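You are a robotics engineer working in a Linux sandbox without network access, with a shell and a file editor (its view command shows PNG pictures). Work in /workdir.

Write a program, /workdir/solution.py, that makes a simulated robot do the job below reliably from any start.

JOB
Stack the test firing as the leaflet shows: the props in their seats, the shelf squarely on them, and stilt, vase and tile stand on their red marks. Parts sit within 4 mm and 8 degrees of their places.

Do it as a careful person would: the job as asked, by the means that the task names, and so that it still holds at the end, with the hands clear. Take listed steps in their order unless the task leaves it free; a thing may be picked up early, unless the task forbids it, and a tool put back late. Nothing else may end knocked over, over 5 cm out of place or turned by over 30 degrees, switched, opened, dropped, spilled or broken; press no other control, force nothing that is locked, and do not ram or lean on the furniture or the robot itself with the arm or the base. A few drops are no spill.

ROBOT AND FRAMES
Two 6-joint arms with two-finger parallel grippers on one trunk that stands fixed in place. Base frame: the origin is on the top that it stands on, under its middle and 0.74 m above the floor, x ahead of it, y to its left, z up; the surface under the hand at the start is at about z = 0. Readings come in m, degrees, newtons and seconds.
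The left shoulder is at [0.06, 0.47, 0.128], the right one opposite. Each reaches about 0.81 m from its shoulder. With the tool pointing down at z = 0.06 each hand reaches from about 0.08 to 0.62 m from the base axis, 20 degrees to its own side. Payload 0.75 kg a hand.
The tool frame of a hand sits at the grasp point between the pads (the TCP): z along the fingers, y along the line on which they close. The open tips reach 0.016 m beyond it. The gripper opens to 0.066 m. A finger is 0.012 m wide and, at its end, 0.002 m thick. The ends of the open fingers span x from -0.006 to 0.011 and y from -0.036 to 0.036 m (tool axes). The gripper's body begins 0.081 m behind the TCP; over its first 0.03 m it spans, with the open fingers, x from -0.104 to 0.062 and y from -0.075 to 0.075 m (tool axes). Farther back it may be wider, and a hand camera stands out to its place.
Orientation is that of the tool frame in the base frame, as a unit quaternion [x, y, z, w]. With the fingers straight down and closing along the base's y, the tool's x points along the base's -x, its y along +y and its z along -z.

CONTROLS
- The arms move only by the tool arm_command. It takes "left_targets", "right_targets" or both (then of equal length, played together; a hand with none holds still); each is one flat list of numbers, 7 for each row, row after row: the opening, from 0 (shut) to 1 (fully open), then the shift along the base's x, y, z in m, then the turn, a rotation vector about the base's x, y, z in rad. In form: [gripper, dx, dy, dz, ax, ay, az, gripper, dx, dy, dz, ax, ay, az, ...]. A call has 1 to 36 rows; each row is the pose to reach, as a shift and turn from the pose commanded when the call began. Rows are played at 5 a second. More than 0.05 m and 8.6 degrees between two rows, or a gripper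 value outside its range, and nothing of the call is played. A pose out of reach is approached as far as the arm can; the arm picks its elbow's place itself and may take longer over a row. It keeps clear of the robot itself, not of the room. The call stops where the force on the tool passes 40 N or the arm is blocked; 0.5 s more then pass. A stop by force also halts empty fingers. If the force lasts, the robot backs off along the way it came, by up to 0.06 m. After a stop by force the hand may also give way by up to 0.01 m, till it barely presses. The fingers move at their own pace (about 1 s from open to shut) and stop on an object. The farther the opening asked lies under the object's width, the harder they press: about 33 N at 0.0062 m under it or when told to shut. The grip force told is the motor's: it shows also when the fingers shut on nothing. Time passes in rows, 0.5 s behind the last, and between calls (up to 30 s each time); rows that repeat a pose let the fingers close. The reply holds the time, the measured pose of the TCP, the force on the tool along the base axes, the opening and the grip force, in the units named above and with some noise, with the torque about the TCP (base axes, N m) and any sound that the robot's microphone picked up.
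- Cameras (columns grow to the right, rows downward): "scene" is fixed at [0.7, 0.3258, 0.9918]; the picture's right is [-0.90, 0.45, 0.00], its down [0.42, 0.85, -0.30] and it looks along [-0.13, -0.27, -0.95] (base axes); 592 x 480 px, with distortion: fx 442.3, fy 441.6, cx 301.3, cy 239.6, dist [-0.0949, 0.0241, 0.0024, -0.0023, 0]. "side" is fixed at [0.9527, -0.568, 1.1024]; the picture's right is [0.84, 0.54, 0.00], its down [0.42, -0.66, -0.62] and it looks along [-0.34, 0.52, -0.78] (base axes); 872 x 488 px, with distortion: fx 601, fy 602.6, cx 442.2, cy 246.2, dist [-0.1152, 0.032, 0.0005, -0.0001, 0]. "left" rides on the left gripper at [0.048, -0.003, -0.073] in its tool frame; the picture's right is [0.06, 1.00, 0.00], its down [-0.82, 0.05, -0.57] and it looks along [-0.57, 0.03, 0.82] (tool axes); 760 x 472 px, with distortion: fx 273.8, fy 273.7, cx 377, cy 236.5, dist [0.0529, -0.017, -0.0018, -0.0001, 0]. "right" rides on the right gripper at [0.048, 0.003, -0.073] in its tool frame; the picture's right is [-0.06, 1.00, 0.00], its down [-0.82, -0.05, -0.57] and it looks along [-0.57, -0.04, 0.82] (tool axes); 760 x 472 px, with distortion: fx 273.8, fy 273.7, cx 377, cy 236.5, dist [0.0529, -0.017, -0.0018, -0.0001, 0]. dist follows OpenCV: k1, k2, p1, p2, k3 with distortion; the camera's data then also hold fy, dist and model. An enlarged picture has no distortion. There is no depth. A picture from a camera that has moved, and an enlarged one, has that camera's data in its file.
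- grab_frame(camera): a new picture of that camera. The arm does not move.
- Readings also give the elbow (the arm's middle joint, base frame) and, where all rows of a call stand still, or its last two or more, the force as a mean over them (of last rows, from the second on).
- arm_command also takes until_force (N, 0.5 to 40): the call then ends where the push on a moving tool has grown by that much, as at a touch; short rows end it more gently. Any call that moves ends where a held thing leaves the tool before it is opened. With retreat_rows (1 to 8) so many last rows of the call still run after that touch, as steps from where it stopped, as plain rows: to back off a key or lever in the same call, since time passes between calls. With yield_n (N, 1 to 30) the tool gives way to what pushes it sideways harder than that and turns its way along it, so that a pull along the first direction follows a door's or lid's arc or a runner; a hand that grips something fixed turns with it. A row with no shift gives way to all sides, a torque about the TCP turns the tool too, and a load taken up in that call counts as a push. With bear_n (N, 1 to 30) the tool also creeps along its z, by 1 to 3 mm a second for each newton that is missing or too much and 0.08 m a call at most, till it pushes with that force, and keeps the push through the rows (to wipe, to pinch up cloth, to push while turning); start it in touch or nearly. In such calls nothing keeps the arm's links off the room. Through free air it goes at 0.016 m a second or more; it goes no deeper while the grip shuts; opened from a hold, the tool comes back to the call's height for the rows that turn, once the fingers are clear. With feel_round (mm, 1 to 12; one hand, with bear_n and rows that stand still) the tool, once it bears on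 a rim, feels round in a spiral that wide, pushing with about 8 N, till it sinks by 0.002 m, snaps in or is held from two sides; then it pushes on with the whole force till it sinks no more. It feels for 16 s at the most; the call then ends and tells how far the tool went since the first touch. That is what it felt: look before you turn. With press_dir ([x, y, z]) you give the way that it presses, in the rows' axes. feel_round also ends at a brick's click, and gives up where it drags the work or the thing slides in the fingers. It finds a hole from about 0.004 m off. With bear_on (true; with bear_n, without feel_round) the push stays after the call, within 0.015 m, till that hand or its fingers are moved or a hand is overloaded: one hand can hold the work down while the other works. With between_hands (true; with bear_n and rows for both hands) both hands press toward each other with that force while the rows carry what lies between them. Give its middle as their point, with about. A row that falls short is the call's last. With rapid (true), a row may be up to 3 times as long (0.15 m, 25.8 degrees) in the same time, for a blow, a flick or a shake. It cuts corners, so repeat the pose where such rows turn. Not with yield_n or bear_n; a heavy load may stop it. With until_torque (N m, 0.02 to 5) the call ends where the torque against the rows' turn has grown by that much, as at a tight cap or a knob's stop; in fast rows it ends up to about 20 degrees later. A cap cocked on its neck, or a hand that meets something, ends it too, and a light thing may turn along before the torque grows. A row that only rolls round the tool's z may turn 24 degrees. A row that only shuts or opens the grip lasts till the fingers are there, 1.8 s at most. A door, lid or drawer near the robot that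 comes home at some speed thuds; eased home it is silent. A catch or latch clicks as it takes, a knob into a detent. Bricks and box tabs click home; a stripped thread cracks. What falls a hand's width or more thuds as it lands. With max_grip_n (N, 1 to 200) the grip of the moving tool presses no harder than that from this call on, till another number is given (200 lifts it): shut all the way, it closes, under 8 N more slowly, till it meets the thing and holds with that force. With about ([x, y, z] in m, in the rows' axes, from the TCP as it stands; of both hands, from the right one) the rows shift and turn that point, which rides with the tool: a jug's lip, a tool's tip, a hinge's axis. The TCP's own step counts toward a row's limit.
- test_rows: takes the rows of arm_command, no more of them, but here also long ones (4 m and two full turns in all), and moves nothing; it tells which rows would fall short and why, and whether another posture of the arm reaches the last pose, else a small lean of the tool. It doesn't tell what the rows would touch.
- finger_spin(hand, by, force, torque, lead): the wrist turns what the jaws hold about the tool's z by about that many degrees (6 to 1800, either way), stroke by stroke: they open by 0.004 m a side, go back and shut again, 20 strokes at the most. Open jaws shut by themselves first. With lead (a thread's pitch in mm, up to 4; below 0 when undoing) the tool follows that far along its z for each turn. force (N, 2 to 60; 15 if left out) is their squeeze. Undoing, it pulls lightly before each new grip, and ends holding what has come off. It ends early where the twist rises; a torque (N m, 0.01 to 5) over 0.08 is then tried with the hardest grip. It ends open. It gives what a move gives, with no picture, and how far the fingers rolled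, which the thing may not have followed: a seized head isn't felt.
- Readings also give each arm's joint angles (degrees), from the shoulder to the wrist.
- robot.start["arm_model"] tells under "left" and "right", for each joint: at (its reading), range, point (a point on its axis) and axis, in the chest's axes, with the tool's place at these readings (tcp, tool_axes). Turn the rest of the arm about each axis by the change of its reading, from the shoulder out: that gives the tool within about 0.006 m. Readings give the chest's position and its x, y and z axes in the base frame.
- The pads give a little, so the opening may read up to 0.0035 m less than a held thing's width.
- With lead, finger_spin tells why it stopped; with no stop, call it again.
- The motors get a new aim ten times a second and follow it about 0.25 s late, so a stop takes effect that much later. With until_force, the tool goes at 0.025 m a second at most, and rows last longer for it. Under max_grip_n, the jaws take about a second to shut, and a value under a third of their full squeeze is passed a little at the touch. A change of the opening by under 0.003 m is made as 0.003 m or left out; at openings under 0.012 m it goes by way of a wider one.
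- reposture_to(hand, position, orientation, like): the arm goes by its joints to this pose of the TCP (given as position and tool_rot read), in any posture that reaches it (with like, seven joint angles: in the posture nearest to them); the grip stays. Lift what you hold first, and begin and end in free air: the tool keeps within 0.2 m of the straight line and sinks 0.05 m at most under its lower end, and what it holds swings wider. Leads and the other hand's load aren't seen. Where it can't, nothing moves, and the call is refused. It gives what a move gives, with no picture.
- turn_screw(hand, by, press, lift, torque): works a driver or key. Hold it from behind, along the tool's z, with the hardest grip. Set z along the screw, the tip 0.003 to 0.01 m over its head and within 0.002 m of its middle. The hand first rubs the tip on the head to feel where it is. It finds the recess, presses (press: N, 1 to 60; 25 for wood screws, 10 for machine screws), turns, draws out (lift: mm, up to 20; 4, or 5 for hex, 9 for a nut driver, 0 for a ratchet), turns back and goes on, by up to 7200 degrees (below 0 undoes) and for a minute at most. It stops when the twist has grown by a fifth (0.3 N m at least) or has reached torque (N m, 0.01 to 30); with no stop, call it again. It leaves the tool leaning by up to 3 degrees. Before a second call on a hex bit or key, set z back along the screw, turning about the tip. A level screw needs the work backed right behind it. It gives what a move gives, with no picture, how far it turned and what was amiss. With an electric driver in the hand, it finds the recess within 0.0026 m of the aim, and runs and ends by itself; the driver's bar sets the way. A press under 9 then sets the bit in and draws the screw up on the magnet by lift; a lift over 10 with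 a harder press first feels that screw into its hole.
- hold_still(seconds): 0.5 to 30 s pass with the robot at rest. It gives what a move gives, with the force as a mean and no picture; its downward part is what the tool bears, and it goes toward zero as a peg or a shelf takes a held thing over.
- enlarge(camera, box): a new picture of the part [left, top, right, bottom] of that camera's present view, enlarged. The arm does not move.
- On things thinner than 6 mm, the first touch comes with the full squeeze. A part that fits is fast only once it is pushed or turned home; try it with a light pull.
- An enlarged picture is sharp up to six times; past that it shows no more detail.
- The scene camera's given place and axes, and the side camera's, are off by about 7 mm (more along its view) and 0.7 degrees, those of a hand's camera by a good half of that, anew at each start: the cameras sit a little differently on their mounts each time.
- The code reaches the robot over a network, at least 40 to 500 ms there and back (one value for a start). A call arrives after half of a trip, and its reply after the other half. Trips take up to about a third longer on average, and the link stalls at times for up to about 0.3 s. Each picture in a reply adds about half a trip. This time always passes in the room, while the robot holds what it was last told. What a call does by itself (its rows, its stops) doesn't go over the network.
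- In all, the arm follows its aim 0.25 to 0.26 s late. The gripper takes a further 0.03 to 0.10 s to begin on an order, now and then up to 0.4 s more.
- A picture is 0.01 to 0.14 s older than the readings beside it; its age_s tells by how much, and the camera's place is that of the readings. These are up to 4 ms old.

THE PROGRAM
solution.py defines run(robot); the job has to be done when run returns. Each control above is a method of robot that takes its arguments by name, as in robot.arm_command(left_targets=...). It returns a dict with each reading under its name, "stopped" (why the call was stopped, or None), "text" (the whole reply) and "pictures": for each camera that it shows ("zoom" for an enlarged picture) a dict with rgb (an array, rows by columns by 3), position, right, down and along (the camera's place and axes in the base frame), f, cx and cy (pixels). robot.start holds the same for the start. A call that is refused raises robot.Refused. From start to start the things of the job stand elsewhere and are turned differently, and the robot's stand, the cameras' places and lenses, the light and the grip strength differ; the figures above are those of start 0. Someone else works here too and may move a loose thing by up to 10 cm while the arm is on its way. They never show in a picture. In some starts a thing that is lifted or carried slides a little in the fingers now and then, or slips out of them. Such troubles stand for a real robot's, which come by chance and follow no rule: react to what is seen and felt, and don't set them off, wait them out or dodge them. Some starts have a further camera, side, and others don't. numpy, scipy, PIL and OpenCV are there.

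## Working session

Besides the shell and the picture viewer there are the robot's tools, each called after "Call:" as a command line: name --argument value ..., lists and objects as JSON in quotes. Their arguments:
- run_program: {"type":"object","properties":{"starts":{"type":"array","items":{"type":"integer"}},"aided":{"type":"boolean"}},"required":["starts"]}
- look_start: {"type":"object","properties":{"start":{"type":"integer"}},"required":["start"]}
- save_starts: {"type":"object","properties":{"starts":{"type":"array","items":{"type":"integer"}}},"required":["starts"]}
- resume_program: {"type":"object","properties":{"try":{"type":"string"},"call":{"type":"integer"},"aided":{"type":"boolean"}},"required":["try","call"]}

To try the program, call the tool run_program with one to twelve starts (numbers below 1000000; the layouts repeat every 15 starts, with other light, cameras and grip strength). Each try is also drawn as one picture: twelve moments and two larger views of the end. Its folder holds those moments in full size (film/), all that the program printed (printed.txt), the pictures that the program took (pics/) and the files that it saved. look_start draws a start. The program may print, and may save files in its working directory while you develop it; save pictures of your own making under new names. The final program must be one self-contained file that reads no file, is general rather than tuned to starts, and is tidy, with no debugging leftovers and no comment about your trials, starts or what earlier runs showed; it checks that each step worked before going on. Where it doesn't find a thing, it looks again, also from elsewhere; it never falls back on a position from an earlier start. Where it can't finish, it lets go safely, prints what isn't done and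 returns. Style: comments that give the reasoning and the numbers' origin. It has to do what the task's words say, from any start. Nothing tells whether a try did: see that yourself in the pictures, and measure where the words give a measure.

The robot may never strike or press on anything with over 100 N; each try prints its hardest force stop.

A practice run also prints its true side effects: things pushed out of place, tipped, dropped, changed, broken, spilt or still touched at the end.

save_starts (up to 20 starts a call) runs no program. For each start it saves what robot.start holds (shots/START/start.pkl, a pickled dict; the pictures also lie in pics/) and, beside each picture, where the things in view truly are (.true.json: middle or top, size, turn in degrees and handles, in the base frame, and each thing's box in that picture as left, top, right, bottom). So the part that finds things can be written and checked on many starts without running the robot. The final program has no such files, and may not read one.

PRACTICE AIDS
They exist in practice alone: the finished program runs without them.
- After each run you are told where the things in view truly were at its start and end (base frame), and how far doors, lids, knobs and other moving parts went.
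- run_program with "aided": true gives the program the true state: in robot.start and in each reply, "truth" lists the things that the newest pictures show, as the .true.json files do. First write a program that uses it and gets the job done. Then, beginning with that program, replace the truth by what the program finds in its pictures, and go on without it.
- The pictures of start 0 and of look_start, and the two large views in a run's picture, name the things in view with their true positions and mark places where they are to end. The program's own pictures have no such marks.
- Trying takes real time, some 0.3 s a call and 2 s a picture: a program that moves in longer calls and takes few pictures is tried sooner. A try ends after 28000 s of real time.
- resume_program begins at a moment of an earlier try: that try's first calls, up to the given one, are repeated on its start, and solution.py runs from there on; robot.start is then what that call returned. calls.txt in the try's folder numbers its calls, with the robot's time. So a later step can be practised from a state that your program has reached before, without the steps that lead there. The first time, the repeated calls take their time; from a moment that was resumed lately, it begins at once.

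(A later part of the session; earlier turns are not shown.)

```bash
cd /workdir; cat src/d_arm.py src/e_hand.py
```

```text
# ---------------------------------------------------------------------------
# The arms. Link sizes and ranges are those of robot.start["arm_model"].
# ---------------------------------------------------------------------------
UPPER_ARM, FOREARM, HAND_LENGTH = np.hypot(0.3, 0.06), 0.3, 0.1998
ELBOW_BEND = np.arctan2(0.06, 0.3)
FULL_REACH = UPPER_ARM + FOREARM
FULL_OPENING = 66 * MM
# The wrist keeps some 20 degrees off its straight posture, where it would flip.
JOINT_LOW = np.array([-170, -100, 4, -130, 18, -168]) * DEG
JOINT_HIGH = np.array([170, 68, 170, 130, 122, 168]) * DEG
# Nearer to a straight elbow than this, the robot may not take an aim as given.
LEAST_ELBOW = ELBOW_BEND + 10 * DEG
# Half the width of each joint's friction band, measured by slow reversals.
FRICTION = np.array([0.32, 0.68, 0.43, 0.09, 0.07, 0.23]) * DEG
# How far a joint ends from where this model expects it.
SCATTER = np.array([0.1, 0.15, 0.2, 0.15, 0.2, 0.17]) * DEG
# Sag of each joint for a metre of level lever to the elbow, wrist and hand.
SAG = np.array([[0, 0, 0], [0.8, 0.6, 1.0], [0, 0.6, 1.0],
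                [0, 0, 5], [0, 0, 4], [0, 0, 0]]) * DEG
HAND_WEIGHT_AT = np.array([-0.015, 0, -0.1])


class Arm:
    """Moves one arm so that its readings, not its aims, follow a path."""

    def __init__(self, robot, name):
        self.robot, self.name = robot, name
        self.side = 1 if name == "right" else -1
        self.shoulder = np.add(robot.start["chest position"],
                               robot.start["arm_model"][name]["point"][1])
        self.read(robot.start)
        self.opening = 1.0
        # For each joint: the sag beyond the model, and the friction band.
        self.give = np.c_[np.zeros(6), FRICTION]
        self.give_cov = np.array([np.diag([(0.2 * DEG) ** 2, (0.15 * f) ** 2]) for f in FRICTION])
        self.aimed = self.forward(self.resting_aim(self.q))

    def frames(self, q):
        """The tool's pose, and each joint's place and axis."""
        waist = rot_z(self.side * q[0])
        fore = waist @ rot_y(q[1] + q[2])
        rolled = fore @ rot_z(self.side * q[3])
        R = rolled @ rot_y(q[4]) @ rot_z(self.side * q[5])
        elbow = self.shoulder + UPPER_ARM * waist @ rot_y(q[1] + ELBOW_BEND)[:, 2]
        wrist = elbow + FOREARM * fore[:, 2]
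        places = np.array([self.shoulder, self.shoulder, elbow, wrist, wrist, wrist])
        axes = np.array([self.side * UP, waist[:, 1], waist[:, 1],
                         self.side * fore[:, 2], rolled[:, 1], self.side * R[:, 2]])
        return pose(wrist + HAND_LENGTH * R[:, 2], R), places, axes

    def forward(self, q):
        return self.frames(q)[0]

    def to_wrist(self, T):
        return T[:3, 3] - HAND_LENGTH * T[:3, 2] - self.shoulder

    def inverse(self, T):
        """The joints, elbow up, that come nearest to a pose."""
        x, y, z = self.to_wrist(T)
        span = min(np.sqrt(x * x + y * y + z * z), FULL_REACH - 1e-6)
        lift = np.arccos((UPPER_ARM ** 2 + span ** 2 - FOREARM ** 2) / (2 * UPPER_ARM * span))
        fold = np.arccos((span ** 2 - UPPER_ARM ** 2 - FOREARM ** 2) / (2 * UPPER_ARM * FOREARM))
        waist, upper = np.arctan2(y, x), np.arctan2(np.hypot(x, y), z) - lift
        M = (rot_z(waist) @ rot_y(upper + fold)).T @ T[:3, :3]
        return np.array([self.side * waist, upper - ELBOW_BEND, fold + ELBOW_BEND,
                         self.side * np.arctan2(M[1, 2], M[0, 2]), np.arccos(M[2, 2]),
                         self.side * np.arctan2(M[2, 1], -M[2, 0])])

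    def read(self, reply):
        R = Rotation.from_quat(reply[self.name + "_tool_rot"]).as_matrix()
        self.told = pose(reply[self.name + "_position"], R)
        self.width = reply[self.name + "_grip_width"]

    @property
    def q(self):
        return self.inverse(self.told)

    def sag(self, q):
        T, places, axes = self.frames(q)
        weights = np.array([places[2], places[3], apply(T, HAND_WEIGHT_AT)])
        moments = np.cross(weights - places[:, None], -UP)
        return ((moments * axes[:, None]).sum(2) * SAG).sum(1)

    def resting_aim(self, q):
        """The aim that holds the joints at q with no strain on their friction."""
        return q - self.sag(q) - self.give[:, 0]

    def play(self, aims):
        """Send tool poses as rows: 36 a call, each under 50 mm and 8.6 degrees."""
        steps = [(a, step_between(a, b)) for a, b in zip([self.aimed, *aims], aims)]
        aims = [nudged(a, step * (k + 1) / n) for a, step in steps
                for n in [int(max(norm(step[:3]) / (48 * MM), norm(step[3:]) / (8.4 * DEG))) + 1]
                for k in range(n)]
        for first in range(0, len(aims), 36):
            batch = aims[first:first + 36]
            rows = [[self.opening, *step_between(self.aimed, T)] for T in batch]
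            reply = self.robot.arm_command(**{self.name + "_targets": np.ravel(rows).tolist()})
            self.read(reply)
            self.aimed = batch[-1]
            if reply["stopped"]:
                self.settle_aim()
                raise Trouble(f"the {self.name} arm stopped: {reply['stopped']}")

    def follow(self, legs, free=True):
        """Follow legs of joint readings, one a row. `free` says that nothing is touched.

        A joint moves only once its aim leads by the friction band. Two more rows
        at the end let it catch up.
        """
        ends = np.array([leg[-1] for leg in legs])
        beyond = np.maximum(JOINT_LOW - ends, ends - JOINT_HIGH).max()
        if ends[:, 2].min() < LEAST_ELBOW or beyond > 6 * DEG:
            raise Trouble(f"the {self.name} arm cannot reach so far")
        start, aims = self.q, []
        travel = np.abs(legs[-1][-1] - start).max()
        for leg in legs:
            lead, start = np.clip((leg[-1] - start) / SCATTER, -1, 1), leg[-1]
            aims += [self.forward(self.resting_aim(q) + lead * self.give[:, 1]) for q in leg]
        self.play(aims + [aims[-1]] * 2)
        if norm(self.told[:3, 3] - self.forward(start)[:3, 3]) > 18 * MM:
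            self.settle_aim()
            raise Trouble(f"something held the {self.name} arm back")
        # The miss at the end tells sag and friction, by a Kalman step for each joint.
        # One of over three deviations is more likely a touch, and counts as three.
        miss = self.q - start
        self.give_cov[:, 0, 0] += (0.04 * DEG + 0.003 * travel) ** 2
        for j in np.flatnonzero((np.abs(lead) > 0.9) & free):
            row = np.array([1, -lead[j]])
            spread = np.sqrt(row @ self.give_cov[j] @ row + SCATTER[j] ** 2)
            gain = self.give_cov[j] @ row / spread ** 2
            self.give[j] += gain * np.clip(miss[j], -3 * spread, 3 * spread)
            self.give_cov[j] -= np.outer(gain, row @ self.give_cov[j])

    def set_fingers(self, width):
        """Open or shut to a width; five rows are the second that this takes."""
        self.opening = float(np.clip(width / FULL_OPENING, 0, 1))
        self.play([self.aimed] * 5)

    def settle_aim(self):
        """Make the aim known exactly, where the arm is: rows only tell its change."""
        self.aimed = self.forward(self.resting_aim(self.q))
        self.give_cov[:, 0, 0] += (0.2 * DEG) ** 2
        try:
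            self.read(self.robot.reposture_to(
                hand=self.name, position=self.aimed[:3, 3].tolist(),
                orientation=Rotation.from_matrix(self.aimed[:3, :3]).as_quat().tolist()))
        except self.robot.Refused:
            self.give_cov[:, 0, 0] += (1 * DEG) ** 2


def eased(count):
    """Fractions of a move, row by row, that start and end gently."""
    return (1 - np.cos(np.pi * np.arange(1, count + 1) / count)) / 2


def hand_axes(heading, tilt):
    """Fingers closing level, tilted from straight down to point along heading."""
    return rot_z(heading) @ rot_y(np.pi - tilt)


# ---------------------------------------------------------------------------
# A hand: an arm that knows, from its camera, where its fingers truly are.
# ---------------------------------------------------------------------------
# The readings' error is modelled as an offset in each joint, a slack in each
# that is forgotten as the posture changes, and a shift of the arm's base against
# the frame in which the scene camera placed the things.
OFFSET_DOUBT = np.array([2, 2, 2, 3, 3, 3]) * DEG
SLACK_DOUBT, SLACK_MEMORY, SLACK_FLOOR = 0.35 * DEG, 60 * DEG, 0.06 * DEG
BASE_DOUBT = np.array([15, 15, 3]) * MM
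# Balls round the gripper's body (x, y, z, radius in tool axes): the fingers'
# rail, the block behind it, the camera and the wrist.
BODY = np.array([(0, y, -88, 22) for y in range(-60, 61, 20)]
                + [(-90, 0, -84, 26), (-65, 0, -88, 26), (-40, 0, -100, 26)]
                + [(48, 0, -80, 16), (48, 0, -97, 16)]
                + [(0, 0, z, 38) for z in range(-120, -211, -30)]) * MM
# The links are bars of some 22 mm radius; the rest is for the doubt in their places.
LINK_RADIUS = 27 * MM
# The gaps kept on the way by the fingers and by the arm, and what will do at need.
ROOMS = np.array([(15, 15), (15, 8), (12, 2), (6, 0)]) * MM
# Someone may move a part unseen, so the fingers travel above the tallest one:
# the vase on the board, 82 mm high.
SAFE_HEIGHT = 95 * MM
ROW_SHIFT, ROW_TURN = 30 * MM, 8 * DEG  # the most for a row, under the limits
# How far a thing may be from where it was: at rest, and gripped. If it slides, it
# stays in the plane of the pads, so that doubt is in tool axes.
STANDING, IN_HAND = doubt(1.5, 0.05, 0.05, 1.5), doubt(0.5, 0.5, 0.6, 0.6)
SLID = np.diag([4 * MM, 0.2 * MM, 4 * MM, 0.2 * DEG, 8 * DEG, 0.2 * DEG]) ** 2
PAD = np.array([3, 0, 11]) * MM  # the middle of the fingertips' pads, in tool axes


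def size_of(step):
    """A step as one length. Height matters less, and a turn acts over 35 mm."""
    return max(norm(step[:2]), abs(step[2]) / 2, 35 * MM * norm(step[3:]))


class Hand(Arm):
    def __init__(self, robot, name, bench):
        super().__init__(robot, name)
        self.bench, self.held = bench, None
        # The held thing's pose in tool axes: as last seen, and as it was gripped.
        self.grasp = self.gripped = None
        self.grip_share = 0.0  # how well it matched then; a slide shows as a drop
        self.mount = inv(self.told) @ Picture(robot.start["pictures"][name]).told
        self.error = np.zeros(15)
        self.error_cov = np.diag(np.r_[OFFSET_DOUBT, [SLACK_DOUBT] * 6, BASE_DOUBT] ** 2)
        # Parked ahead of its shoulder and a little outward, it hides nothing.
        self.home = self.inverse(pose(self.shoulder + (0.25, -0.08 * self.side, 0.11),
                                      hand_axes(0, 0)))

    def true_frames(self, q):
        T, places, axes = self.frames(q + self.error[:6] + self.error[6:12])
        return shifted(T, self.error[12:]), places + self.error[12:], axes

    @property
    def tool(self):
        return self.true_frames(self.q)[0]

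    def joints_for(self, T):
        return self.inverse(shifted(T, -self.error[12:])) - self.error[:6] - self.error[6:12]

    def span(self, T):
        return norm(self.to_wrist(T) - self.error[12:])

    def fingers(self, tool):
        return [Thing("finger", tool @ pose((0, side * self.width / 2, 0)), None, shape, True)
                for side, shape in FINGERS.items()]

    def hold(self, thing):
        """Take note that the thing rides with the hand from now on; None ends that."""
        if self.held:
            self.held.rides = False
        self.held = thing
        if thing:
            thing.rides, thing.doubt = True, IN_HAND
            self.grasp = self.gripped = inv(self.tool) @ thing.T
            self.grip_share = thing.share
        # A change of load bends the arm anew.
        self.give_cov[:, 0, 0] += (0.25 * DEG) ** 2
        self.error_cov[6:12, 6:12] += np.eye(6) * (0.15 * DEG) ** 2

    def follow(self, legs, free=True):
        before = self.q
        try:
            super().follow(legs, free)
        finally:
            kept = np.exp(-norm(self.q - before) / SLACK_MEMORY)
            scale = np.r_[np.ones(6), np.full(6, kept), np.ones(3)]
            self.error *= scale
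            self.error_cov *= np.outer(scale, scale)
            self.error_cov[6:12, 6:12] += np.eye(6) * (
                (1 - kept ** 2) * SLACK_DOUBT ** 2 + SLACK_FLOOR ** 2)
            if self.held:
                self.held.T = self.tool @ self.grasp

    # -- Looking ------------------------------------------------------------
    def find_mount(self):
        """Find the camera's true place on the hand, from the open fingertips."""
        zoom = self.robot.enlarge(camera=self.name, box=[230, 130, 530, 316])
        picture, fingers = Picture(zoom["pictures"]["zoom"]), self.fingers(pose())
        for finger in fingers:
            finger.rides = False
        view = View(picture, self.mount, doubt(4, 4, 0.4, 0.4))
        fits = [Fit([view], fingers, fingers, (50, 35, 25) + FAR[:-2],
                    np.r_[aside, 0, 0, 0, 0])
                for aside in [(0, 0), *circle(5 * MM, n=4)]]
        self.mount = max(fits, key=lambda fit: fit.share).camera
        return max(fit.share for fit in fits)

    def look(self, sought=None, from_above=False):
        """Take a picture, and correct the hand's pose and the things' by it.

        The held thing and the sought one are also looked for farther off. The
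        hand's camera tells distances poorly, which a view from above makes up for.
        """
        picture = Picture(self.robot.grab_frame(camera=self.name)["pictures"][self.name])
        tool, places, axes = self.true_frames(self.q)
        camera = tool @ self.mount
        J = np.c_[np.cross(axes, camera[:3, 3] - places), axes].T
        J = np.c_[J, J, np.eye(6, 3)]
        view = View(picture, camera, J @ self.error_cov @ J.T)
        # Starting from the pose as gripped keeps a faint bias from adding up.
        if self.held:
            self.held.T = tool @ self.gripped
        things, watched = self.bench.things + self.fingers(tool), self.bench.watched
        fit = Fit([view], things, watched, NEAR, best_camera(view, things, watched))
        if fit.share < POOR_MATCH:
            raise Trouble(f"the {self.name} camera does not show what was expected")
        if from_above:
            above = self.bench.close_view(self.held.middle)._replace(balls=self.balls(self.q))
            both = Fit([view, above], things, watched, FAR[1:], step_between(camera, fit.camera))
            points, share = both.match(self.held, 1)
            if points >= 20 and share >= CLEAR_MATCH and both.share > fit.share - 0.1:
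                fit = both
        gain = self.error_cov @ J.T @ np.linalg.inv(view.cov)
        self.error += gain @ step_between(camera, fit.camera)
        self.error_cov -= gain @ (view.cov - fit.camera_cov) @ gain.T
        tool = fit.camera @ inv(self.mount)
        if sought and fit.seen[sought].share < GOOD_MATCH:
            aside = [np.r_[way, 0, 0, 0, 0] for way in [(0, 0), *circle(5 * MM, n=4)]]
            fit.seek(sought, aside, 16 * sought.doubt)
        if self.held and fit.seen[self.held].share < self.grip_share - 0.2:
            lever, axes = fit.seen[self.held].p - apply(tool, PAD), block_diag(*[tool[:3, :3]] * 2)
            slides = [np.r_[np.cross(swing, lever) - drop * UP, swing] for drop in (0, 6 * MM)
                      for swing in np.outer([0, -8 * DEG, 8 * DEG], tool[:3, 1])]
            fit.seek(self.held, slides, axes @ SLID @ axes.T)
        for thing in watched:
            twin = fit.seen[thing]
            thing.points, thing.share = twin.points, twin.share
            if thing.in_sight and not self.bench.covered(thing):
                thing.T = twin.T
        if self.held:
            if self.held.in_sight:
                self.grasp = inv(tool) @ self.held.T
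            if size_of(step_between(self.gripped, self.grasp)) > 1.5 * MM:
                self.gripped = self.grasp
            self.held.T = self.tool @ self.grasp
        return fit

    # -- Moving -------------------------------------------------------------
    def balls(self, q):
        """Balls (x, y, z, radius) that cover the arm, but for its fingers."""
        T, (shoulder, _, elbow, wrist, _, _), axes = self.true_frames(q)
        # The upper arm runs straight for most of its length, then bends to the elbow.
        bar = turn(-ELBOW_BEND * axes[1]) @ (elbow - shoulder)
        links = np.r_[np.linspace(shoulder, shoulder + bar, 24), np.linspace(elbow, wrist, 16)]
        return np.c_[np.r_[apply(T, BODY[:, :3]), links],
                     np.r_[BODY[:, 3], np.full(len(links), LINK_RADIUS)]]

    def gaps(self, q, width, things, load=None):
        """The least gaps to the things: of the fingers with a (shape, grasp) load,
        and of the rest of the arm."""
        fine = [shape.skin + (0, side * width / 2, 0) for side, shape in FINGERS.items()]
        fine = np.vstack(fine + ([apply(load[1], load[0].skin)] if load else []))
        balls = self.balls(q)
        return np.array([clearance(apply(self.true_frames(q)[0], fine), 0, things),
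                         clearance(balls[:, :3], balls[:, 3], things)])

    def slide(self, T, pace=8 * MM, free=True):
        """Go straight to a pose nearby. Four rows or more end truest."""
        start, step = self.tool, step_between(self.tool, T)
        count = max(int(1.6 * max(norm(step[:3]) / pace, norm(step[3:]) / (3 * DEG))) + 2, 4)
        self.follow([[self.joints_for(nudged(start, step * f)) for f in eased(count)]], free)

    def raised(self, q, lift):
        """The joints that hold the tool higher up, drawn in where the reach ends."""
        T = shifted(self.true_frames(q)[0], lift * UP)
        way = self.to_wrist(T)
        level = np.sqrt(max(max(self.span(self.true_frames(q)[0]), 0.58) ** 2 - way[2] ** 2, 0.04))
        return self.joints_for(shifted(T, way * (1, 1, 0) * min(level / norm(way[:2]) - 1, 0)))

    def leg(self, a, b):
        """Rows of joint readings from a to b."""
        poses = [self.forward(q) for q in np.linspace(a, b, 7)]
        steps = np.array([step_between(*pair) for pair in zip(poses, poses[1:])])
        rows = 6 * max(norm(steps[:, :3]).max() / ROW_SHIFT, norm(steps[:, 3:]).max() / ROW_TURN)
        return [a + (b - a) * f for f in eased(int(1.7 * rows) + 2)] if rows > 0.03 else [b]

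    def safe_lift(self, q):
        """How far the hand has to rise from a posture to pass over the board's parts."""
        points = np.r_[[(0, 0, 16 * MM)], BODY[:, :3]]
        if self.held:
            points = np.r_[points, apply(self.grasp, self.held.shape.points)]
        return max(SAFE_HEIGHT - apply(self.true_frames(q)[0], points)[:, 2].min(), 0)

    def ways(self, q):
        """Postures to pass on the way to q: at a safe height, at others, then detours."""
        safe = np.array([self.safe_lift(self.q), self.safe_lift(q)])
        lifts = np.array(list(itertools.product([0, 30, 60, 100, 150], repeat=2))) * MM
        for first, last in [safe, *sorted(lifts, key=lambda pair: np.maximum(
                pair - safe, 5 * (safe - pair)).sum())]:
            yield [self.raised(self.q, first), self.raised(q, last)]
        chance = np.random.default_rng(0)
        for _ in range(40):
            a, b = (self.raised(end, chance.uniform(0, 80 * MM)) for end in (self.q, q))
            via = self.raised(a + (b - a) * chance.uniform(0, 1, 6), chance.uniform(0, 120 * MM))
            yield [a, via, b]

    def travel(self, q):
        """Go to a posture by the first way that keeps clear of everything."""
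        things = [thing for thing in self.bench.things if thing is not self.held]
        load = self.held and (self.held.shape, self.grasp)
        ends = [(self.forward(end)[:3, 3], self.gaps(end, self.width, things, load))
                for end in (self.q, q)]

        def clear(row, room):
            # Near its ends, a way cannot have much more room than they have.
            near = [gaps - 2 * MM + 0.15 * norm(self.forward(row)[:3, 3] - p) for p, gaps in ends]
            return (self.gaps(row, self.width, things, load) >= np.min([room, *near], 0)).all()

        for room, way in itertools.product(ROOMS, self.ways(q)):
            pairs = list(zip([self.q, *way], [*way, q]))
            if all(clear(row, room) for a, b in pairs
                   for row in np.linspace(a, b, 2 * len(self.leg(a, b)))):
                return self.follow([self.leg(a, b) for a, b in pairs if norm(b - a) > 1e-3] or [[q]])
        raise Trouble(f"the {self.name} arm finds no clear way")

    def close_in(self, T, within, point=pose(), pace=8 * MM):
        """Slide to a pose, again and again till a point of the tool is near enough.

        Every move ends some 0.7 mm off at random, which the readings show.
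        """
        for _ in range(5):
            if size_of(step_between(self.tool @ point, T @ point)) < within:
                return
            self.slide(T, pace)


def best_camera(view, things, watched):
    """The step to the true camera, sought from the expected one, then from likely others.

    The things stay put, since one could otherwise settle on a wrong edge.
    """
    standing = [thing for thing in watched if not thing.rides]
    fit = Fit([view], things, standing, NEAR, rigid=True)
    chance = np.random.default_rng(0)
    for count in (1, 12, 40):
        if fit.share >= CLEAR_MATCH:
            break
        guesses = [view.camera] + [nudged(view.camera, step) for step in
                                   chance.multivariate_normal(np.zeros(6), view.cov, count - 1)]
        found = [(score, swung(view.picture, guess, shift)) for guess in guesses
                 for score, shift in Edges(view, guess, things, standing, 12)
                 .best_shifts(guess, 60, 3)]
        found.sort(key=lambda pair: -pair[0])
        fits = [Fit([view], things, standing, FAR, step_between(view.camera, first), rigid=True)
                for _, first in found[:3]]
        fit = max([fit, *fits], key=lambda fit: fit.share)
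    return step_between(view.camera, fit.camera)
```

```bash
cd /workdir; cat src/f_plan.py src/g_scene.py
```

```text
# ---------------------------------------------------------------------------
# Planning: which hand takes a part, and how, so that both ends of its trip are
# within reach and leave room for the hand.
# ---------------------------------------------------------------------------
STAND_OFF = 35 * MM  # from here on the fingers go straight in, steered by the camera
HOVER = 22 * MM  # and from this height a part goes straight down
LONGEST_SPAN = FULL_REACH - 11 * MM  # leaves the elbow some 20 degrees of bend
AMPLE_GAPS = np.array([8, 14]) * MM  # for the fingers, and for the arm that no camera sees
TILTS = np.arange(-30, 71, 10)
# For each part: the point between the pads (mm), the hand's headings (degrees)
# and the part's width there. Props and tiles hang from above their middles; the
# shelf is taken by the bar between its two finger holes.
TILE_GRIPS = [((0, y, 37), [90], 7) for y in (-4, 0, 4)] + [((0, 0, 38), [0], 26)]
GRIPS = {
    "stilt": [((0, 0, 8), range(0, 120, 15), 42)],
    "bowl": [((0, 0, 25), [0], 57)],
    "prop": [((0, 0, 44), [0], 25)],
    "shelf": [((0, 0, 6), [0, 180], 24)],
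    "vase": [((0, 0, 21), [0], 52.6)],
    "stand": [((0, y, 11), [90], 25.8) for y in (-24, -12, 0, 12, 24)],
    "blue tile": TILE_GRIPS,
    "green tile": TILE_GRIPS,
}
Grip = collections.namedtuple("Grip", "T width opening cost")
Trip = collections.namedtuple("Trip", "cost thing hand grip take put")


def grips_on(thing):
    for point, headings, width in GRIPS[thing.name]:
        for heading, tilt in itertools.product(headings, TILTS):
            R = hand_axes(heading * DEG, tilt * DEG)
            # A steep hand sees its target from above, and a grip over the middle
            # of a part is not twisted by its weight.
            cost = (tilt / 45) ** 2 + (point[1] / 25) ** 2
            yield Grip(pose(np.array(point) * MM - R @ PAD, R), width * MM,
                       min((width + 18) * MM, FULL_OPENING), cost)


def alike_turns(shape):
    """The turns about the vertical that leave a shape as it was."""
    return [pose(R=rot_z(a)) for a in np.arange(0, 2 * np.pi - 1e-6, shape.period or 10 * DEG)]


def backed(tool, by):
    return tool @ pose((0, 0, -by))


def strain(hand, tools):
    """What the poses cost the arm: infinite out of its reach, high near its limits."""
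    span = max(hand.span(T) for T in tools)
    if span > LONGEST_SPAN:
        return np.inf
    joints = np.array([hand.joints_for(T) for T in tools])
    spare = min((joints - JOINT_LOW).min(), (JOINT_HIGH - joints).min())
    if spare < 0:
        return np.inf
    return max(1 - (LONGEST_SPAN - span) / (25 * MM), 0) ** 2 + max(1 - spare / (10 * DEG), 0) ** 2


def best_turn(hand, thing, at, grip, others):
    """(cost, turn) of the best way to hold a thing that stands at a pose."""
    there = thing.moved_to(at)
    options = []
    for spin in alike_turns(thing.shape):
        tool = at @ spin @ grip.T
        tools = [tool, backed(tool, STAND_OFF), shifted(tool, HOVER * UP)]
        options.append((strain(hand, tools), spin, tools))
    best = (np.inf, None)
    for cost, spin, tools in sorted(options, key=lambda option: option[0]):
        if cost >= best[0]:
            break
        joints = [hand.joints_for(T) for T in tools]
        gaps = np.min([hand.gaps(q, grip.opening, others) for q in joints], 0)
        if min(*gaps, *hand.gaps(joints[0], grip.opening, [there])) > 1 * MM:
            sight = np.linspace((tools[0] @ hand.mount)[:3, 3], at[:3, 3] + 12 * MM * UP, 12)
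            hidden = clearance(sight[:-3], 0, others, 8 * MM) < 8 * MM
            cost += 3 * (np.maximum(1 - gaps / AMPLE_GAPS, 0) ** 2).sum() + 2 * hidden
            best = min(best, (cost, spin), key=lambda option: option[0])
    return best


def best_trip(hands, thing, start, goal, others):
    """The cheapest way for one hand to carry a thing from start to goal, if any."""
    best = Trip(np.inf, *[None] * 5)
    for grip in sorted(grips_on(thing), key=lambda grip: grip.cost):
        for hand in hands:
            cost, spins = grip.cost, []
            for at in (goal, start):
                if cost < best.cost:
                    more, spin = best_turn(hand, thing, at, grip, others)
                    cost += more
                    spins.append(spin)
            if cost < best.cost:
                best = Trip(cost, thing, hand, grip, *spins[::-1])
    return best


def free_spots(thing, others):
    """Upright poses on the board and the slab that leave room round the thing."""
    reach = norm(thing.shape.points[:, :2]).max()
    spots = []
    for base in (other for other in others if other.name in ("board", "slab")):
        top = 12 * MM if base.name == "board" else 30 * MM
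        half = base.shape.high[:2] - reach - 10 * MM
        for x, y in itertools.product(*(np.arange(-h, h, 15 * MM) for h in half)):
            if base.name == "slab" and norm(np.array(SEATS)[:, :2] * MM - (x, y)).min() < reach + 20 * MM:
                continue
            T = base.T @ pose((x, y, top))
            above = apply(T, [(0, 0, reach + 21 * MM)])
            if clearance(apply(T, at_height(circle(reach + 15 * MM, n=12), 4 * MM)), 0, others) > 0 \
                    and clearance(above, reach, others) > 20 * MM:
                spots.append(T)
    return spots


def best_relay(hands, thing, goal, others):
    """(cost, first trip, spot) for putting a thing down on its way, to take it anew."""
    def farthest(spot):
        return max(norm(spot[:2, 3] - hand.shoulder[:2]) for hand in hands)

    best = (np.inf, None, None)
    for spot in sorted(free_spots(thing, others), key=farthest)[:24:3]:
        first = best_trip(hands, thing, thing.T, spot, others)
        if first.cost < best[0]:
            cost = first.cost + best_trip(hands, thing, spot, goal, others).cost
            best = min(best, (cost, first, spot), key=lambda option: option[0])
    return best


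# ---------------------------------------------------------------------------
# The bench: where everything stands, found in the scene camera's pictures.
# ---------------------------------------------------------------------------
# Tall things come first, since they may hide a bit of the low ones.
PARTS = ["vase", "prop", "prop", "prop", "shelf", "bowl",
         "green tile", "blue tile", "stand", "stilt"]
# The height of each top that a part may stand on, and the slab's place on the board.
TOPS = {"board": 12, "slab": 30, "shelf": 10, "table": 0}
SLAB_PLACE = np.array([-20, 0, 12])
SCENE_DOUBT = doubt(7, 10, 0.7, 0.7)  # of the camera's given place, as the task tells
FOUND, ROUGHLY_FOUND = doubt(8, 0.05, 0.05, 12), doubt(30, 0.05, 0.05, 8)
# Enlarged views are this wide: one for finding parts, one for setting them.
WIDE_VIEW, CLOSE_VIEW = 0.42, 0.25
# A part in plain view matches by 0.8 or more, anything else by under 0.7.
SURE_MATCH, FAIR_MATCH = 0.8, 0.68


def at(bearer, place):
    return bearer.T @ pose(np.array(place) * MM)


def shows(view, point):
    point = apply(inv(view.camera), point)
    return point[2] > 0 and view.picture.holds(view.picture.pixels(point), 4)


def cells(top, size):
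    """Poses on a top, in a grid of about that size."""
    lines = [np.linspace(low, high, 2 * int(np.ceil((high - low) / size)) + 1)[1::2]
             for low, high in zip(top.shape.low[:2], top.shape.high[:2])]
    return [top.T @ pose((x, y, TOPS[top.name] * MM)) for x, y in itertools.product(*lines)]


def candidates(name, poses, ground, view_of, size, blur):
    """Where a shape's outline shows within a cell's size of the poses, the likeliest first."""
    found = []
    for T in poses:
        guess = Thing(name, T)
        view = view_of(guess.middle)
        if view:
            scale = view.picture.f[0] / norm(guess.middle - view.camera[:3, 3])
            shrink = int(np.clip(blur * scale, 1, 4))
            edges = Edges(view, view.camera, [ground, guess], [guess], 3 * shrink)
            found += [(score, slid(view.picture, view.camera, guess, shift)) for score, shift
                      in edges.best_shifts(view.camera, 0.72 * size * scale, shrink, 2)]
    distinct = []
    for _, T in sorted(found, key=lambda pair: -pair[0])[:80]:
        if all(norm(T[:3, 3] - other[:3, 3]) > 6 * MM for other in distinct):
            distinct.append(T)
    return distinct


def has_its_glaze(tile, view):
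    """The two tiles differ in nothing but the colour of their upper ends."""
    u, v = view.picture.pixels(apply(inv(view.camera) @ tile.T, (0, 0, 44 * MM))).astype(int)
    _, green, blue = view.picture.rgb[max(v - 1, 0):v + 3, max(u - 1, 0):u + 3].sum((0, 1))
    return (blue > green) == (tile.name == "blue tile")


class Bench:
    def __init__(self, robot):
        self.robot, self.things = robot, [Thing("table", pose())]
        self.camera, self.whole, self.zooms = None, None, []

    def named(self, *names):
        return [thing for thing in self.things if thing.name in names]

    def besides(self, thing):
        return [other for other in self.things if other is not thing]

    @property
    def watched(self):
        return self.things[1:]

    @property
    def missing(self):
        present = collections.Counter(thing.name for thing in self.things)
        return list((collections.Counter(PARTS) - present).elements())

    def covered(self, thing):
        """Whether a standing part has another one right over it."""
        above = thing.middle + np.outer(np.arange(5, 80, 5) * MM, UP)
        others = [other for other in self.besides(thing) if not other.rides]
        return thing.name in PARTS and not thing.rides and clearance(above, 0, others, 0) < 0

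    def sites(self, name):
        """Where a part may sit on or in something, rather than stand on a top."""
        places = {"prop": [("slab", seat) for seat in SEATS],
                  "bowl": [("stilt", BOWL_REST)],
                  "shelf": [("board", SHELF_STORE), ("slab", SHELF_REST)]}.get(name, [])
        if name in SLOTS:
            places = [("board", slot) for slot in RACK_SLOTS]
            places += [("stand", slot) for slot in SLOTS.values()]
        return [at(thing, place) for bearer, place in places for thing in self.named(bearer)]

    def depth_of(self, part):
        """How deep a standing part is sunk into what bears it."""
        rim = apply(part.T, np.outer(np.arange(0.5, 20) * MM, UP))
        return MM * sum(clearance(point[None], 0, self.besides(part)) < 0 for point in rim)

    # -- Views --------------------------------------------------------------
    def whole_view(self, point):
        view = View(self.whole, self.camera, FIXED)
        return view if shows(view, point) else None

    def box_round(self, point, width):
        point, size = apply(inv(self.camera), point), self.whole.size
        box = np.minimum(size / size[0] * width * self.whole.f[0] / point[2], size).astype(int)
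        corner = np.clip(self.whole.pixels(point) - box / 2, 0, size - box).astype(int)
        return np.r_[corner, corner + box]

    def enlarged(self, box, cov):
        reply = self.robot.enlarge(camera="scene", box=box.tolist())
        return View(Picture(reply["pictures"]["zoom"]), self.camera, cov)

    def wide_view(self, point):
        """An enlarged view with the point well inside; one of this survey, if it will do."""
        if not self.whole_view(point):
            return None
        box = self.box_round(point, WIDE_VIEW)
        for other, view in self.zooms:
            if (np.abs(other - box)[:2] < 0.3 * (box[2:] - box[:2])).all():
                return view
        self.zooms.append((box, self.enlarged(box, FIXED)))
        return self.zooms[-1][1]

    def close_view(self, point):
        return self.enlarged(self.box_round(point, CLOSE_VIEW), doubt(0.5, 0.01, 0.001, 0.001))

    # -- Finding ------------------------------------------------------------
    def survey(self):
        """Check each thing at its place, and search for those that are not there."""
        self.whole = Picture(self.robot.grab_frame(camera="scene")["pictures"]["scene"])
        self.zooms = []
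        if not self.named("slab"):
            self.find_kiln()
        self.find_leaflet()
        for part in self.confirm():
            self.admit(self.best_of(part.name, [part.T], self.wide_view), CLEAR_MATCH)
        for name in self.missing:
            self.search(name, self.wide_view)

    def confirm(self):
        """Fit the parts that show at their places; take the others off the list."""
        parts = [part for part in self.named(*PARTS) if not (part.rides or self.covered(part))]
        stack = at(self.named("slab")[0], (0, 0, 70))[:3, 3]
        stacked = [part for part in parts if norm(part.p - stack) < 0.1]
        close = stacked and self.close_view(stack)
        views = {part: close if part in stacked else self.wide_view(part.middle) for part in parts}
        fits = {id(view): Fit([view], self.things, self.things[1:3] + parts, NEAR)
                for view in {id(view): view for view in views.values() if view}.values()}
        lost = []
        for part, view in views.items():
            twin = view and fits[id(view)].seen[part]
            if twin and twin.in_sight:
                part.T = twin.T
            elif not twin or twin.points >= 20:
                lost.append(part)
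        self.things = [thing for thing in self.things if thing not in lost]
        return lost

    def find_kiln(self):
        """Find the slab by its outline, and the board under it. Their known sizes
        then tell the camera's true height and slant."""
        self.camera, table = self.whole.told, self.things[0]
        view = View(self.whole, self.camera, FIXED)
        dark = Thing("board", pose(), shape=Shape().block(999, 999, 0, 12, "board", "board").done())
        poses = [spun(shifted(T, SLAB_PLACE[2] * MM * UP), yaw * DEG)
                 for T in cells(table, 0.25) for yaw in range(0, 180, 10)]
        found, fits = candidates("slab", poses, dark, self.whole_view, 0.25, 8 * MM), []
        for T, yaw in itertools.product(found[:3], (0, np.pi)):
            slab = Thing("slab", spun(T, yaw), FOUND)
            slab = Fit([view], [dark, slab], [slab], FAR[2:]).seen[slab]
            board = Thing("board", at(slab, -SLAB_PLACE), FOUND)
            fits.append(Fit([view._replace(cov=SCENE_DOUBT)], [table, board, slab],
                            [board, slab], FAR[2:]))
        fit = max(fits, key=lambda fit: fit.share, default=None)
        if not fit or fit.share < CLEAR_MATCH:
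            raise Trouble("the board with the slab is not in sight")
        self.camera, (_, board, slab) = fit.camera, fit.seen.values()
        views = [self.wide_view(at(board, (0, y, 12))[:3, 3]) for y in (0, -220, 220)]
        fit = Fit([view for view in views if view], [table, board, slab], [board, slab], NEAR)
        self.things += [Thing(thing.name, fit.seen[thing].T) for thing in (board, slab)]

    def find_leaflet(self):
        """The leaflet is only in the arms' way. It faces the board, within 60 degrees."""
        def best_of(poses):
            return self.best_of("leaflet", poses, self.whole_view, ROUGHLY_FOUND)

        table, board = self.things[:2]
        before = self.named("leaflet")
        self.things = [thing for thing in self.things if thing not in before]
        leaflet = best_of([thing.T for thing in before])
        if leaflet.share < SURE_MATCH:
            poses = [spun(T, yaw * DEG) @ pose(R=LEAFLET_SLANT) for T in cells(table, 0.12)
                     if board.distances(T[None, :3, 3]) > 0 for yaw in range(-60, 61, 6)]
            found = candidates("leaflet", poses, table, self.whole_view, 0.12, 10 * MM)
            leaflet = best_of(found[:5] + [thing.T for thing in before])
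        self.things += [Thing("leaflet", leaflet.T)] if leaflet.share >= CLEAR_MATCH else before

    def best_of(self, name, poses, view_of, spread=FOUND):
        """The thing, fitted from the one of the poses that ends in the best match."""
        def vacant(thing):
            return clearance(thing.middle[None], 0, self.named(*PARTS)) > 0

        best = Thing(name, pose())
        for guess in (Thing(name, T, spread) for T in poses):
            view = vacant(guess) and view_of(guess.middle)
            if view and best.share < 0.9:
                twin = Fit([view], self.things + [guess], [guess], FAR[1:]).seen[guess]
                if (twin.in_sight and twin.share > best.share and vacant(twin)
                        and (name not in SLOTS or has_its_glaze(twin, view))):
                    best = twin
        return best

    def admit(self, part, least):
        if part.share >= least:
            self.things.append(Thing(part.name, part.T, STANDING))

    def guesses(self, name, view_of):
        """Batches of poses for a part: its sites, then each top, squarely and askew."""
        yield [spun(T, yaw) for T in self.sites(name) for yaw in (0, np.pi)[:1 + (name == "shelf")]]
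        askew = np.arange(15 * DEG, SHAPES[name].period - 1e-6, 15 * DEG)
        for top, yaws in itertools.product([top for kind in TOPS for top in self.named(kind)],
                                           ([0], askew)):
            poses = [spun(T, yaw) for T in cells(top, 0.1) for yaw in yaws]
            yield candidates(name, poses, top, view_of, 0.1, 1.5 * MM)[:8]

    def search(self, name, view_of):
        best = Thing(name, pose())
        for poses in self.guesses(name, view_of):
            best = max(best, self.best_of(name, poses, view_of), key=lambda part: part.share)
            if best.share >= SURE_MATCH:
                break
        self.admit(best, FAIR_MATCH)
```

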